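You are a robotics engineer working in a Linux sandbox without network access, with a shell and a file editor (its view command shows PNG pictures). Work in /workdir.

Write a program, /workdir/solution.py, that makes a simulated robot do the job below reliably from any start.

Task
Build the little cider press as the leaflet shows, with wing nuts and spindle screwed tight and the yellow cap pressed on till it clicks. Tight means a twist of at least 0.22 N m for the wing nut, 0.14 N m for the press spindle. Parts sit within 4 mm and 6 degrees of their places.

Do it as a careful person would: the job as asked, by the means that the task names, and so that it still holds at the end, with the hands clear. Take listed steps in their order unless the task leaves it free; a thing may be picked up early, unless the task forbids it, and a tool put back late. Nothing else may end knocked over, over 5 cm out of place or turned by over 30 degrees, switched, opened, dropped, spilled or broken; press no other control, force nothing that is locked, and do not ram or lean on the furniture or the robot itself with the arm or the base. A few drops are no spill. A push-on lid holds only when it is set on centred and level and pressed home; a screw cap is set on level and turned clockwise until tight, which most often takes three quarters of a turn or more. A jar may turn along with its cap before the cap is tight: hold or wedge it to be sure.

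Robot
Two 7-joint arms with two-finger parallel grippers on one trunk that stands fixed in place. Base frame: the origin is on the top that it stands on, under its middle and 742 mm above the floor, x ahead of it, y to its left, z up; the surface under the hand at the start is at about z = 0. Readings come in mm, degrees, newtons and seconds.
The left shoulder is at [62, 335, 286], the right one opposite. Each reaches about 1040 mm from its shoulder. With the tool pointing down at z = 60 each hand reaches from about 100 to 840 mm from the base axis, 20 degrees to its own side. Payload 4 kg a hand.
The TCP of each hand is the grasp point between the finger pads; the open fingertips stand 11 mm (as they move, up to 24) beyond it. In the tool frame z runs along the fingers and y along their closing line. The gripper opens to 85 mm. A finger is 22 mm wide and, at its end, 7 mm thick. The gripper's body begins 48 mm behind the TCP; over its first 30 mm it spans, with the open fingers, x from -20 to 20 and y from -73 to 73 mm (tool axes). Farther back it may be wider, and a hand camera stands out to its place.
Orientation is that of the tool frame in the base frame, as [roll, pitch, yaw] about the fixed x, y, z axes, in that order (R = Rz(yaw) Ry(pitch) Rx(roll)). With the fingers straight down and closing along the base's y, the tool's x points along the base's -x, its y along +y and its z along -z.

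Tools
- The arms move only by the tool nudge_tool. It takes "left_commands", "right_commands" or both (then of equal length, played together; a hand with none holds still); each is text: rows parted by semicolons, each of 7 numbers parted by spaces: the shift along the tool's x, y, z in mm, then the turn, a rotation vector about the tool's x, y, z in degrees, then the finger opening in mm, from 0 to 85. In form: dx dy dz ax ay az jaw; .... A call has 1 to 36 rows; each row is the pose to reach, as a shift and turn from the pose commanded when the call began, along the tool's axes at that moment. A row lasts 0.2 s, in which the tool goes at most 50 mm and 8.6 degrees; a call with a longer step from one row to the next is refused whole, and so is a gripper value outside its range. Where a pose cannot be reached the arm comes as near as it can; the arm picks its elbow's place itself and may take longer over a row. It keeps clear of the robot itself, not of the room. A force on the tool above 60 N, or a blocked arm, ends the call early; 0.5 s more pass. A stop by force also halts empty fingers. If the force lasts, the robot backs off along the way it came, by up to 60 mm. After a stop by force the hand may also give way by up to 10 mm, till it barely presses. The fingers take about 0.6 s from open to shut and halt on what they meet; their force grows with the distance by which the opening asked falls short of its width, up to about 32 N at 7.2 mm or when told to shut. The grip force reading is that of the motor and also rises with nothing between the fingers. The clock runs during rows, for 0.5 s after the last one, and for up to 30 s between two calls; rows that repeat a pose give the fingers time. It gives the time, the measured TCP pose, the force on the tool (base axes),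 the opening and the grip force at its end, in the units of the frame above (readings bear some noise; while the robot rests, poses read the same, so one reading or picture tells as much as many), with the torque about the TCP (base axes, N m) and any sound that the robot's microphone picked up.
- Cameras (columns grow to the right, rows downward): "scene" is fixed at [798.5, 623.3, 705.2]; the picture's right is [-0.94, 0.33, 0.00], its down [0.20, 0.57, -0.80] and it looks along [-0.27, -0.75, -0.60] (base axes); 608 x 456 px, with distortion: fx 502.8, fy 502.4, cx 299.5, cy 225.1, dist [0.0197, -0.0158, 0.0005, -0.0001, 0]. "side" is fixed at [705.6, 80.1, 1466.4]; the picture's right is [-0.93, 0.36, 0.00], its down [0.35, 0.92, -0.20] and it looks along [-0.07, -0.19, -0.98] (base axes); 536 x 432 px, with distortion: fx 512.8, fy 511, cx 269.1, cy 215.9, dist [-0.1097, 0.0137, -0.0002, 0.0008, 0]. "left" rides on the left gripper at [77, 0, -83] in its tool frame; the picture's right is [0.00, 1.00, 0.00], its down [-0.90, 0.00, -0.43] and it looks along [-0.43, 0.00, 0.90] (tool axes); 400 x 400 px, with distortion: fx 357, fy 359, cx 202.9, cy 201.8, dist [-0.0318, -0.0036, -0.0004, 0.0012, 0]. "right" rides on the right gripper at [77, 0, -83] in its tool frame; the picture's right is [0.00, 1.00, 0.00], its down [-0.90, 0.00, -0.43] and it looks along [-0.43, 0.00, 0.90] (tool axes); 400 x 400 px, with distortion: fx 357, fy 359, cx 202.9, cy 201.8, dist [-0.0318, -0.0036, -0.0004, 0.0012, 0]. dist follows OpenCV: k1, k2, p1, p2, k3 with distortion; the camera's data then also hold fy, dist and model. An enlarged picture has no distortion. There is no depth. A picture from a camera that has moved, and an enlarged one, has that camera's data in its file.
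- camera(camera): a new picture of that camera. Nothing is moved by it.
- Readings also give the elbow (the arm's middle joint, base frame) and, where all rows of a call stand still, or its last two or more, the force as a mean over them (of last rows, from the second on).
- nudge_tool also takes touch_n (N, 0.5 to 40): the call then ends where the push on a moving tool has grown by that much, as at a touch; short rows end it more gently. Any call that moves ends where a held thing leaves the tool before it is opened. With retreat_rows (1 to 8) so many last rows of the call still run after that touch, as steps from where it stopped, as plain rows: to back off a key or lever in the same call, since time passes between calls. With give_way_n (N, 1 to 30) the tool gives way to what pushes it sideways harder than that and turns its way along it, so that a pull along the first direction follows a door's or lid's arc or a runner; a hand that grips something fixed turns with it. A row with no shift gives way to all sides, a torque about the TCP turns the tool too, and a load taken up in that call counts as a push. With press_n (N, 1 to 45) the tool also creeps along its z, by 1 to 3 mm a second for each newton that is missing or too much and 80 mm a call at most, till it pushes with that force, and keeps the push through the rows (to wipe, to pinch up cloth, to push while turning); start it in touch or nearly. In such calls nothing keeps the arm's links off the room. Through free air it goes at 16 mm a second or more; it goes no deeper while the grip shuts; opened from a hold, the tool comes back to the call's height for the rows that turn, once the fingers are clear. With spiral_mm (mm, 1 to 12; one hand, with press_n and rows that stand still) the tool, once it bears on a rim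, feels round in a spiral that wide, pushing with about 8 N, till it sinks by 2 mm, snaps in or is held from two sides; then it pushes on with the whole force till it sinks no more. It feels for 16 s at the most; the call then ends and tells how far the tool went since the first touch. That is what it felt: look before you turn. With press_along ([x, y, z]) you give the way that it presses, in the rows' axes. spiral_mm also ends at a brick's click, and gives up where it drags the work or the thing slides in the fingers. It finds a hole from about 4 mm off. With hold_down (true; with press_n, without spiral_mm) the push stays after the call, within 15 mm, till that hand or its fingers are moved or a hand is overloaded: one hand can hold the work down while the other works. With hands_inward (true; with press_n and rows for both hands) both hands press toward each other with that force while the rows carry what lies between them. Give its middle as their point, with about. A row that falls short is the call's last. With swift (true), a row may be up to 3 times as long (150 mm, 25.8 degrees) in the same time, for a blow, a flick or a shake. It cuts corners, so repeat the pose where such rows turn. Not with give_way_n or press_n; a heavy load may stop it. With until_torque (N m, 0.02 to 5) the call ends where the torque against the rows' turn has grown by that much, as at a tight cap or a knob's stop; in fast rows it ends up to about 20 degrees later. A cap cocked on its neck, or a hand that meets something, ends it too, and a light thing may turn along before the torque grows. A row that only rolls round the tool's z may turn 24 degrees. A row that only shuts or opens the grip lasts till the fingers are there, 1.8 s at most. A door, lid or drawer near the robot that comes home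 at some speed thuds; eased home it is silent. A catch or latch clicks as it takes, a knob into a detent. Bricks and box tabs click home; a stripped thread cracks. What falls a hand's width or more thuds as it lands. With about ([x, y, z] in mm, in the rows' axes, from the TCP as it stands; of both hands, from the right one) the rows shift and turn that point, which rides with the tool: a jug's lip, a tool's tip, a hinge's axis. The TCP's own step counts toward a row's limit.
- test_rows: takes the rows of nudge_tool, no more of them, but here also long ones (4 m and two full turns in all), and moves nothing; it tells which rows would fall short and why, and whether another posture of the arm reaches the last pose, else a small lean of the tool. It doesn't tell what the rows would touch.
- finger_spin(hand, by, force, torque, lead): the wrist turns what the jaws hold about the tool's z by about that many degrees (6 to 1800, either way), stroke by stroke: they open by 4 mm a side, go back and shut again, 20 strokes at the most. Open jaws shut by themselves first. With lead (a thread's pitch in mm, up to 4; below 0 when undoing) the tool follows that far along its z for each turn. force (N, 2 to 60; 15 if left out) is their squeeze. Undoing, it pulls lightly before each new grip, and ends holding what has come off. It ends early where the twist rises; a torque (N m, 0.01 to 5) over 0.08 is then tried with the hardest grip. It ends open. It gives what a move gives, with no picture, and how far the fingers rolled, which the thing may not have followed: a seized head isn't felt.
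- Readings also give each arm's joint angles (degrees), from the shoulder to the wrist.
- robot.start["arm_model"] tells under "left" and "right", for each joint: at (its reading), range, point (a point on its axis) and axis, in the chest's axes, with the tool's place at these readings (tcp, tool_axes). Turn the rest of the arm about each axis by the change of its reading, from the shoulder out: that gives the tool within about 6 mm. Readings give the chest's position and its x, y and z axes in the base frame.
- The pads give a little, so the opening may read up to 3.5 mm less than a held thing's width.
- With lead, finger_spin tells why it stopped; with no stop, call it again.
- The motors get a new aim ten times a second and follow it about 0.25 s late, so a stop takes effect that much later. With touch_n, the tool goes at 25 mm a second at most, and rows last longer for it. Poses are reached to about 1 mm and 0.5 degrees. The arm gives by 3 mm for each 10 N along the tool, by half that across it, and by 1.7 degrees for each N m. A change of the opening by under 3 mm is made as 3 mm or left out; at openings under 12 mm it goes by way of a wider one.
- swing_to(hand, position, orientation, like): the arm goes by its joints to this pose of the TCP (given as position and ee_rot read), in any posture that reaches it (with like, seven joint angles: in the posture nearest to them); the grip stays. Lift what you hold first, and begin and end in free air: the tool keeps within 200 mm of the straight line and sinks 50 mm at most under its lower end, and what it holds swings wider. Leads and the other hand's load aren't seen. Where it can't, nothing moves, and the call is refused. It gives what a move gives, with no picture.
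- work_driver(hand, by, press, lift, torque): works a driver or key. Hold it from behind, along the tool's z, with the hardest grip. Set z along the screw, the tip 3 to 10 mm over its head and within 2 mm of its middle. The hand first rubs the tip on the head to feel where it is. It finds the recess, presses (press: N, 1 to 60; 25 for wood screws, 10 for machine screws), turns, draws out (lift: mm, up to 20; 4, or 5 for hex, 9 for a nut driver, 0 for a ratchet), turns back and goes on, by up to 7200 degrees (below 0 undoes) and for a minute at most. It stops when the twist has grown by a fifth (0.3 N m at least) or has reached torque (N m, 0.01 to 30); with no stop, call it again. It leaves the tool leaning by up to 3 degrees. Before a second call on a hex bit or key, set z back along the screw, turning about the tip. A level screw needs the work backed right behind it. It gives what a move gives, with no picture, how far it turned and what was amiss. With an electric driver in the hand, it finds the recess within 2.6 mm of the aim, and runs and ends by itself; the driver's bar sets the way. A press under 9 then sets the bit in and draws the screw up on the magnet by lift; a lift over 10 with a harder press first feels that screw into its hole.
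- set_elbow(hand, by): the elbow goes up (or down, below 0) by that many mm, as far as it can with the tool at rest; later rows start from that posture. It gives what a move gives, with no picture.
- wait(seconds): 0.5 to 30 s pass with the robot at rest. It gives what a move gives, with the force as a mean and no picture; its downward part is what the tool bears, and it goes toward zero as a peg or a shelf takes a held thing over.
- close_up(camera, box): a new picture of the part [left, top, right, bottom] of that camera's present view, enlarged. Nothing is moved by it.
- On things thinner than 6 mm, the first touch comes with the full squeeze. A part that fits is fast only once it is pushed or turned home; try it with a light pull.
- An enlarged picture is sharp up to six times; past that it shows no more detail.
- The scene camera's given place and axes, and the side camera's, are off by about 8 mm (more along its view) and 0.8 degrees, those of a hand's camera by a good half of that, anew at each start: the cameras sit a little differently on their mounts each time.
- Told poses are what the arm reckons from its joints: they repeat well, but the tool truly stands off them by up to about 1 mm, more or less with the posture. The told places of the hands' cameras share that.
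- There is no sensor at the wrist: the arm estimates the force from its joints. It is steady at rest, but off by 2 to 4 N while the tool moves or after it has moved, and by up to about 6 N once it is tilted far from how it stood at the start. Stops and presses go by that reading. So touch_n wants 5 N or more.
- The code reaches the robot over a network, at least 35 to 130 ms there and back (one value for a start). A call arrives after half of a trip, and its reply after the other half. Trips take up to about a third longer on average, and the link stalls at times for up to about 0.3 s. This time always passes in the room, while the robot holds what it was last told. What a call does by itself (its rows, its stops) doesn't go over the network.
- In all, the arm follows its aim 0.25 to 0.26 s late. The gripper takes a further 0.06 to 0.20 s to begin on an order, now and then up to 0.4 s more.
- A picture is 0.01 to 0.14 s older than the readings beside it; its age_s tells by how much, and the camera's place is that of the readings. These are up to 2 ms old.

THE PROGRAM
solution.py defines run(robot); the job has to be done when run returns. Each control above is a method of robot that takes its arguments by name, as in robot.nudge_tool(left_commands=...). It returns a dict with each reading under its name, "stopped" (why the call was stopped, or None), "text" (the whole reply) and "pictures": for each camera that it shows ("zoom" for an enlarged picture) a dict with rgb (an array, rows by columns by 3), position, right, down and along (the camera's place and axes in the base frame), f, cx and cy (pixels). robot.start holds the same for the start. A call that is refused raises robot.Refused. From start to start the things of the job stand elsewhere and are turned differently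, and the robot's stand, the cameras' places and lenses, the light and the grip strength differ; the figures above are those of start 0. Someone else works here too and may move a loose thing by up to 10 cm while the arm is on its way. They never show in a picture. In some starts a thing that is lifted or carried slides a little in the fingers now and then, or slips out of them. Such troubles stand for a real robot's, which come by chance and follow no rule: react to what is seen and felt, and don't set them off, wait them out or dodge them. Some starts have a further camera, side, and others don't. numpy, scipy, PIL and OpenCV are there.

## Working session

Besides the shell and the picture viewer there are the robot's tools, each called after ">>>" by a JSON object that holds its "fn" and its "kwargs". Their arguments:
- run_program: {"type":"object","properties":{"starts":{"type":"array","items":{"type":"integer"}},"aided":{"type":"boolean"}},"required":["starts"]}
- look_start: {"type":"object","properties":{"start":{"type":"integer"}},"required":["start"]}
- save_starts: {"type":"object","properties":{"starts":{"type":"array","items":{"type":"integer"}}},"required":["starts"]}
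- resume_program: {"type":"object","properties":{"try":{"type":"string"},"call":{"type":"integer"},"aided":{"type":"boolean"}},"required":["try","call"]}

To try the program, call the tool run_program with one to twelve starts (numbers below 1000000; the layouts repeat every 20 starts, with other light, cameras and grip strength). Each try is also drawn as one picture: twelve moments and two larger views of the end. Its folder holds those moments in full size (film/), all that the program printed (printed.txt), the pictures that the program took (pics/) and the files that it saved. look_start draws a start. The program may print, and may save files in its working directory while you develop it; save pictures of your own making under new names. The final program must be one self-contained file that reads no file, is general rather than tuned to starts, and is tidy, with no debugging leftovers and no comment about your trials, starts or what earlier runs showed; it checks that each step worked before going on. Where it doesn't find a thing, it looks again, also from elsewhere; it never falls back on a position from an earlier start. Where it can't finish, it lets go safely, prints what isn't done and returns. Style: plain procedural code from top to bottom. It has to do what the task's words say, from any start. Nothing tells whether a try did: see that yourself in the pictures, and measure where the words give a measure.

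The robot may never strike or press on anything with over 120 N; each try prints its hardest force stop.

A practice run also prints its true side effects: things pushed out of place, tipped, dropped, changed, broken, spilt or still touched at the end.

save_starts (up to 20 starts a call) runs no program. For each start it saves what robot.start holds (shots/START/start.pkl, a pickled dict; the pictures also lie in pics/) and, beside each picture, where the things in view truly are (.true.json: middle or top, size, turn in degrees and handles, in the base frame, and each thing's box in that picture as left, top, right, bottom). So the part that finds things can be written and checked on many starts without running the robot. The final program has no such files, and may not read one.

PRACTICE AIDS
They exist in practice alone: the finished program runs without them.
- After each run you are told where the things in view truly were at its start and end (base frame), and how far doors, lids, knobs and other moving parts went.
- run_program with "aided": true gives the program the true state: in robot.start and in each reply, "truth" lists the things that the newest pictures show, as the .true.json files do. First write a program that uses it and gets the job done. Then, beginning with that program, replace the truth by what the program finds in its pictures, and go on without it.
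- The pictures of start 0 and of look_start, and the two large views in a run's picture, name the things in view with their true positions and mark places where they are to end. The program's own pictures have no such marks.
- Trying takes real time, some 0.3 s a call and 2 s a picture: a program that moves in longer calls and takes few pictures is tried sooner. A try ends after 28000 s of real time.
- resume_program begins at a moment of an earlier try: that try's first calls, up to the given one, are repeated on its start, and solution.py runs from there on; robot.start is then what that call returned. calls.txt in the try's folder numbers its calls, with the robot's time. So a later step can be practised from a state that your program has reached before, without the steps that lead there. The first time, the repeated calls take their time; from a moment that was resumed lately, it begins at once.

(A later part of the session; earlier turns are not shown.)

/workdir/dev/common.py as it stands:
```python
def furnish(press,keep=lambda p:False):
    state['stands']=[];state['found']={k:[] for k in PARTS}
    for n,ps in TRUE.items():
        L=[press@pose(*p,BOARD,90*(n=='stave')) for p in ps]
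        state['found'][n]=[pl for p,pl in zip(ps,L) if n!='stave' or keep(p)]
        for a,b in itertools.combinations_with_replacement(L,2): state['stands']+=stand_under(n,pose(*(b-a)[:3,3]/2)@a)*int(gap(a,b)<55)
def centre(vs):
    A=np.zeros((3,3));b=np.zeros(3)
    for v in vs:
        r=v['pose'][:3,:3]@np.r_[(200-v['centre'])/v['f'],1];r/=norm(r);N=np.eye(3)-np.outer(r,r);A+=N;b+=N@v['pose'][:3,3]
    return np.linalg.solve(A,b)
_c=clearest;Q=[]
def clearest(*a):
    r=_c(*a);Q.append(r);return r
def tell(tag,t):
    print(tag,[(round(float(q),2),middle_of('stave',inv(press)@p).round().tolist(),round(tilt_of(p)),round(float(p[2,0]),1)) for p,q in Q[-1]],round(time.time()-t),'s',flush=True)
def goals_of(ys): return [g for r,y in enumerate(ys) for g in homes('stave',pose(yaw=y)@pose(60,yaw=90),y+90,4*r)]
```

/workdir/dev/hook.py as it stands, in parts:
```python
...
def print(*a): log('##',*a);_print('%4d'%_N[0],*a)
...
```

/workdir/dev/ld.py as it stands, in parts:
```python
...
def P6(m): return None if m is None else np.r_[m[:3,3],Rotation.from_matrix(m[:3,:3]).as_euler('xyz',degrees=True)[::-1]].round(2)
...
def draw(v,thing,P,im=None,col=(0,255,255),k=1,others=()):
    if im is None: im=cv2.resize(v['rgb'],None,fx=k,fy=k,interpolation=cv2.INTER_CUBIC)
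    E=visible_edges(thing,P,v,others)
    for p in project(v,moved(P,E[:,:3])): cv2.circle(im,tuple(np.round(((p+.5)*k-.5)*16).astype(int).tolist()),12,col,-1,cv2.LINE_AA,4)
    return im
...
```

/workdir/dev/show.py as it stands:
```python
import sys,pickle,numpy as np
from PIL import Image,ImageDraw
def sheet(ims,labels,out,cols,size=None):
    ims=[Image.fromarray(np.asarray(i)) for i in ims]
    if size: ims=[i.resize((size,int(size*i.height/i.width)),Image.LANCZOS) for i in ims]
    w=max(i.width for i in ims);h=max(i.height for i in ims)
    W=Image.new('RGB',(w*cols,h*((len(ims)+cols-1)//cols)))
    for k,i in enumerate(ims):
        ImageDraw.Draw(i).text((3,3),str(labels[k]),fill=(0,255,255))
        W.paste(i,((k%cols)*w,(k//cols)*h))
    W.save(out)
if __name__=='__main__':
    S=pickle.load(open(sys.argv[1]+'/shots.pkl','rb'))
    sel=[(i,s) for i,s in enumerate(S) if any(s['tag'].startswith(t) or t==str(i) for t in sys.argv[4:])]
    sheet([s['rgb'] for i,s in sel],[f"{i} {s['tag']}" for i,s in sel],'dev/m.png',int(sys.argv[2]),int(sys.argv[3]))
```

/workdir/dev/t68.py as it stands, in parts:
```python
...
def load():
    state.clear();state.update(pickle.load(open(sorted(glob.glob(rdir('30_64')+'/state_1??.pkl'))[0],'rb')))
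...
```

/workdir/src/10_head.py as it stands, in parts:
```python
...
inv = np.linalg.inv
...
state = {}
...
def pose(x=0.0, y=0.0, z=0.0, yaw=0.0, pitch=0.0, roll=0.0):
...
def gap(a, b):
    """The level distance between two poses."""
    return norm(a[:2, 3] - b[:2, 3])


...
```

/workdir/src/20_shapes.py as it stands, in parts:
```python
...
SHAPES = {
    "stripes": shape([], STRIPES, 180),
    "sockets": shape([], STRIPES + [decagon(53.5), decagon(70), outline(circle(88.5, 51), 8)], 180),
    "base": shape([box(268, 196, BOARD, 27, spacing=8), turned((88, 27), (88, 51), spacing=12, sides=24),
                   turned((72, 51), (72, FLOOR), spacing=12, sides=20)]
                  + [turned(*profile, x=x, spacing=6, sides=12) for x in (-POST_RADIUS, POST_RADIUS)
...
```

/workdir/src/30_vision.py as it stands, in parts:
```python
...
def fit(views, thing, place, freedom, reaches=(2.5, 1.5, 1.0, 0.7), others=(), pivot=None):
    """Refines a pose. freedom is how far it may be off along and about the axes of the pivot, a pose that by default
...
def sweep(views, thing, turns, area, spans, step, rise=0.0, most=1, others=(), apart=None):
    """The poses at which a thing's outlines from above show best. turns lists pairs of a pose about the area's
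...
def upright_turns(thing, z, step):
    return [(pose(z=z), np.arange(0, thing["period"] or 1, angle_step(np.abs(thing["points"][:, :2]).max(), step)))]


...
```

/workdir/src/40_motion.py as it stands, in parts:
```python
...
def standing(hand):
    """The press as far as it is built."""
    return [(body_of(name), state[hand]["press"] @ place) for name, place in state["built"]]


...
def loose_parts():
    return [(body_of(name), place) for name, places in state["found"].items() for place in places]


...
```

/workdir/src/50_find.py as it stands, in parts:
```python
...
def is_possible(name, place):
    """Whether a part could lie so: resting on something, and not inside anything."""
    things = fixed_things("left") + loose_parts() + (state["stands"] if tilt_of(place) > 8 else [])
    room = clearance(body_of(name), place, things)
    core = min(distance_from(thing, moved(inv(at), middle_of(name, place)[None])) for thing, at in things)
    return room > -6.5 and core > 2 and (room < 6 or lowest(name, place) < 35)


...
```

View /workdir/dev/m.png

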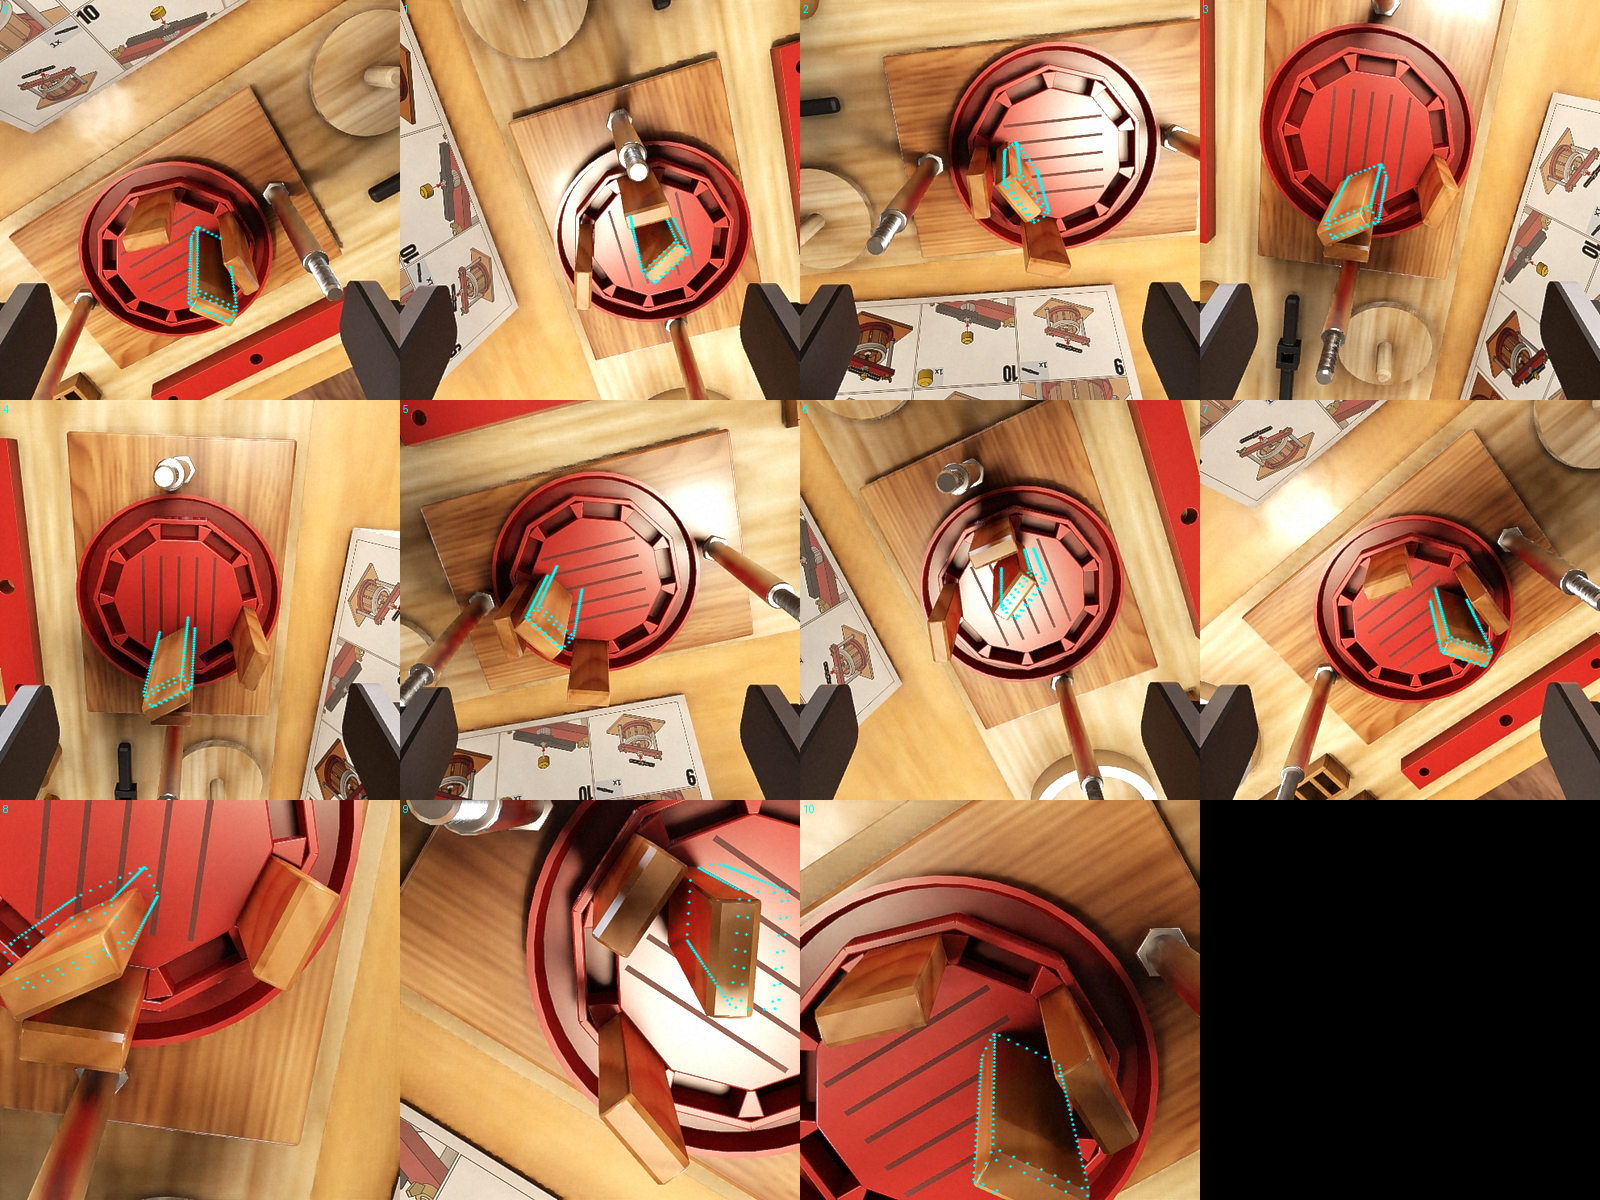

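```bash
cd /workdir && cat > dev/t94.py <<'E'
exec(open('dev/ld.py').read());exec(open('dev/common.py').read())
S,W=pickle.load(open('dev/s119.pkl','rb'));state.update(S);press=state['left']['press'];T=SHAPES['stave'];O=standing('left')+loose_parts();ims=[]
vs=[W[k] for k in (278,281,284)];R=[]
for x,y,a in itertools.product((-44,-40,-36),(-8,-4,0,4),(110,120,130)):
    R.append(fit(vs,T,press@pose(x,y,58,a),(3,3,3,6,6,6),(3,2,1.2),O))
R.sort(key=lambda r:-r[1])
for p,q in R[:3]: print(round(q,2),P6(inv(press)@p))
P=R[0][0];pickle.dump(P,open('dev/p119.pkl','wb'))
for ns in ((287,290,293,296),(336,339,342,345),(317,320,323)):
    ws=[W[k] for k in ns];p,q=fit(ws,T,P,(3,3,3,6,6,6),(3,2,1.2),O);print(ns,round(q,2),P6(inv(press)@p),is_possible('stave',p))
    if len(ns)>3:
        st=sweep(ws,T,upright_turns(T,58,2.5),press,(135,100),2.5,0,30,O,6.5);print([(k,P6(inv(press)@s)[[0,1,3]].round().tolist()) for k,s in enumerate(st) if gap(s,P)<14])
sheet([draw(v,T,P,others=O) for v in vs],range(3),'dev/m.png',3)
E
timeout 200 python3 dev/t94.py
```

```text
0.27 [-37.91   3.49  61.6  124.7    0.28   0.19]
0.27 [-35.09  -1.45  59.15 113.44   0.32  -0.36]
0.25 [-38.98   3.68  57.56 122.51   0.92  -0.56]
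(287, 290, 293, 296) 0.33 [-38.85   4.79  61.52 125.84  -0.45  -0.53] True
[(0, [-42.0, -0.0, 102.0]), (1, [-50.0, -2.0, 102.0]), (4, [-35.0, -0.0, 117.0]), (24, [-30.0, 2.0, 117.0]), (27, [-48.0, 2.0, 88.0])]
(336, 339, 342, 345) 0.36 [-37.44   4.54  65.43 121.01  -0.2   -0.16] True
[(6, [-38.0, 2.0, 117.0]), (7, [-32.0, 5.0, 117.0]), (16, [-42.0, -0.0, 102.0]), (29, [-50.0, -0.0, 102.0])]
(317, 320, 323) 0.29 [-39.43   4.77  62.18 121.79  -0.61   0.05] True
```

View /workdir/dev/m.png

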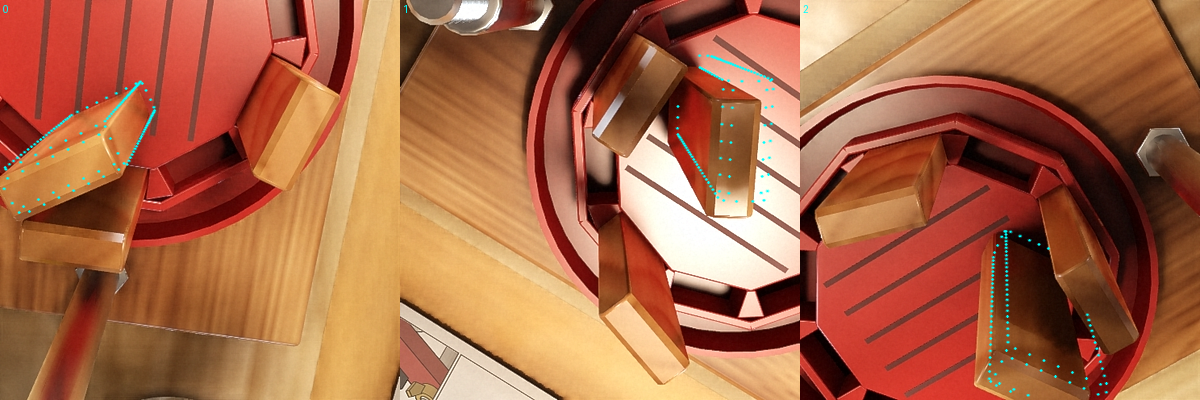

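```bash
cd /workdir && ls src old | head -80 && wc -l src/*.py && cat dev/e81.py && diff -r old/src_041 src
```

```text
old:
clean_031.py
clean_035.py
clean_036.py
clean_038.py
clean_041.py
src_024
src_027
src_029
src_030
src_031
src_036
src_038
src_041
src_v1
src_v2a
src_var

src:
10_head.py
20_shapes.py
30_vision.py
40_motion.py
50_find.py
60_handle.py
70_steps.py
  140 src/10_head.py
  219 src/20_shapes.py
  219 src/30_vision.py
  311 src/40_motion.py
  266 src/50_find.py
  351 src/60_handle.py
  183 src/70_steps.py
 1689 total
from ed import sub
sub('20_shapes.py','box(44, 46, 0, 15, spacing=8)','box(44, 30, 0, 15, spacing=8)')
sub('50_find.py','''        state["stands"] += [stand for place in state["found"][name] for stand in stand_under(name, place)]
''','''        for place, other in itertools.combinations_with_replacement(state["found"][name], 2):
            state["stands"] += stand_under(name, pose(*(other - place)[:3, 3] / 2) @ place) * int(gap(place, other) < 55)
''')
sub('50_find.py','''standing("left") + loose_parts() + stand_under(name, start)
''','''standing("left") + loose_parts() + (stand_under(name, start) or state["stands"])
''')
sub('10_head.py','"stave": ((90, 0), (90, 90))','"stave": ((0, 0), (90, 0), (90, 90))')
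diff -r old/src_041/10_head.py src/10_head.py
63c63
<          "stave": ((90, 0), (90, 90))}
---
>          "stave": ((0, 0), (90, 0), (90, 90))}
diff -r old/src_041/20_shapes.py src/20_shapes.py
87c87
<     "stave's stand": shape([box(44, 46, 0, 15, spacing=8)]),
---
>     "stave's stand": shape([box(44, 30, 0, 15, spacing=8)]),
diff -r old/src_041/50_find.py src/50_find.py
121c121
<     thing, others = SHAPES[name], standing("left") + loose_parts() + stand_under(name, start)
---
>     thing, others = SHAPES[name], standing("left") + loose_parts() + (stand_under(name, start) or state["stands"])
198c198,199
<         state["stands"] += [stand for place in state["found"][name] for stand in stand_under(name, place)]
---
>         for place, other in itertools.combinations_with_replacement(state["found"][name], 2):
>             state["stands"] += stand_under(name, pose(*(other - place)[:3, 3] / 2) @ place) * int(gap(place, other) < 55)
```

```bash
cd /workdir && cat dev/t91.py; echo ------; cat dev/t94.py; echo -----; cat dev/common.py; echo ----; cat dev/t80.py
```

```text
exec(open('dev/ld.py').read());exec(open('dev/common.py').read())
S,W=pickle.load(open('dev/s117.pkl','rb'));state.update(S);press=state['right']['press'];furnish(press,lambda p:p[0]>250 or p==(247,172))
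for ns in ((167,170,173,176),(206,209,212,215)):
    t=time.time();vs=[W[k] for k in ns];G=spot(vs,'stave',pose(*centre(vs)[:2]),(140,140),[0,BOARD,27],2);tell(ns[0],t)
look_around=lambda*a:[W[k] for k in (236,239,242)]
g=min(G,key=lambda g:norm(middle_of('stave',inv(press)@g)-[179,95,27]));t=time.time();P=pin_down('right','stave',g);tell('pin',t)
pickle.dump(P,open('dev/p117.pkl','wb'));goals=goals_of((252,144,288,108,324,0,72,36))
for tag,gs in (('home',goals),('rest',resting_goals('stave',P))):
    w=plan('stave',P,gs)
    print(tag,None if w is None else (w[0],P6(inv(press)@w[1]@w[3]),w[2]['width'],w[2]['opening'],'stands',clearance(hand_shape(w[2]['width'],w[2]['opening']),w[1]@w[3],state['stands'])))
------
exec(open('dev/ld.py').read());exec(open('dev/common.py').read())
S,W=pickle.load(open('dev/s119.pkl','rb'));state.update(S);press=state['left']['press'];T=SHAPES['stave'];O=standing('left')+loose_parts();ims=[]
vs=[W[k] for k in (278,281,284)];R=[]
for x,y,a in itertools.product((-44,-40,-36),(-8,-4,0,4),(110,120,130)):
    R.append(fit(vs,T,press@pose(x,y,58,a),(3,3,3,6,6,6),(3,2,1.2),O))
R.sort(key=lambda r:-r[1])
for p,q in R[:3]: print(round(q,2),P6(inv(press)@p))
P=R[0][0];pickle.dump(P,open('dev/p119.pkl','wb'))
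for ns in ((287,290,293,296),(336,339,342,345),(317,320,323)):
    ws=[W[k] for k in ns];p,q=fit(ws,T,P,(3,3,3,6,6,6),(3,2,1.2),O);print(ns,round(q,2),P6(inv(press)@p),is_possible('stave',p))
    if len(ns)>3:
        st=sweep(ws,T,upright_turns(T,58,2.5),press,(135,100),2.5,0,30,O,6.5);print([(k,P6(inv(press)@s)[[0,1,3]].round().tolist()) for k,s in enumerate(st) if gap(s,P)<14])
sheet([draw(v,T,P,others=O) for v in vs],range(3),'dev/m.png',3)
-----
def furnish(press,keep=lambda p:False):
    state['stands']=[];state['found']={k:[] for k in PARTS}
    for n,ps in TRUE.items():
        L=[press@pose(*p,BOARD,90*(n=='stave')) for p in ps]
        state['found'][n]=[pl for p,pl in zip(ps,L) if n!='stave' or keep(p)]
        for a,b in itertools.combinations_with_replacement(L,2): state['stands']+=stand_under(n,pose(*(b-a)[:3,3]/2)@a)*int(gap(a,b)<55)
def centre(vs):
    A=np.zeros((3,3));b=np.zeros(3)
    for v in vs:
        r=v['pose'][:3,:3]@np.r_[(200-v['centre'])/v['f'],1];r/=norm(r);N=np.eye(3)-np.outer(r,r);A+=N;b+=N@v['pose'][:3,3]
    return np.linalg.solve(A,b)
_c=clearest;Q=[]
def clearest(*a):
    r=_c(*a);Q.append(r);return r
def tell(tag,t):
    print(tag,[(round(float(q),2),middle_of('stave',inv(press)@p).round().tolist(),round(tilt_of(p)),round(float(p[2,0]),1)) for p,q in Q[-1]],round(time.time()-t),'s',flush=True)
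def goals_of(ys): return [g for r,y in enumerate(ys) for g in homes('stave',pose(yaw=y)@pose(60,yaw=90),y+90,4*r)]
----
# false stave candidates in the fruitless searches of clean runs
import sys
exec(open('dev/rp.py').read())
exec('\n'.join(open(f).read() for f in sorted(glob.glob(sys.argv[1]+'/*.py'))))
_c=clearest;Q=[]
def clearest(*a):
    r=_c(*a);Q.append(r);return r
def centre(vs):
    A=np.zeros((3,3));b=np.zeros(3)
    for v in vs:
        r=v['pose'][:3,:3]@np.r_[(200-v['centre'])/v['f'],1];r/=norm(r);N=np.eye(3)-np.outer(r,r);A+=N;b+=N@v['pose'][:3,3]
    return np.linalg.solve(A,b)
for run,groups in (('35_79',[(601,604,607,610),(613,616,619,622),(625,628,631,638),(655,658,661,664),(401,404,407,410),(431,434,437,440),(366,369,372,375)]),('37_100',[(456,459,462,465),(486,489,492,495),(498,501,504,511)])):
    V=replay(run,pose(455,-145,0,-90));press=state['right']['press']
    for n,ps in TRUE.items():
        for p in ps:
            pl=press@pose(*p,BOARD,90*(n=='stave'))
            if n!='stave': state['found'][n].append(pl)
            state['stands']+=stand_under(n,pl)
    state['built']+=[('stave',pose(yaw=y)@pose(60,0,38,90)) for y in range(0,360,36)]
    for ns in groups:
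        vs=[V(k,'right') for k in ns];c=centre(vs);spot(vs,'stave',pose(*c[:2]),(140,140),[0,BOARD,27],2)
        print(run,ns[0],[(round(float(q),2),middle_of('stave',p).round().tolist(),round(float(p[2,0]),1)) for p,q in Q[-1]],flush=True)
if sys.argv[1]=='src':
    tag,S,vs,near,P=pickle.load(open('dev/cases.pkl','rb'))[20];state.clear();state.update(S);t=time.time()
    vs=[dict(v,image=60*np.log(cv2.GaussianBlur(v['rgb'].astype(np.float32),(0,0),.8)+40),fingers=[(finger_shape(v['width']),v['tool'])],slant=1.1) for v in vs]
    tops={round(moved(place,part["corners"])[:,2].max()) for thing,place in standing('left') for part in thing["solids"]}
    G=spot(vs,'stave',state['left']['press'],(135,100),[t for t in tops if t>30],2);print('on press',[round(norm(middle_of('stave',g)-middle_of('stave',P)),1) for g in G],round(time.time()-t),'s')
```

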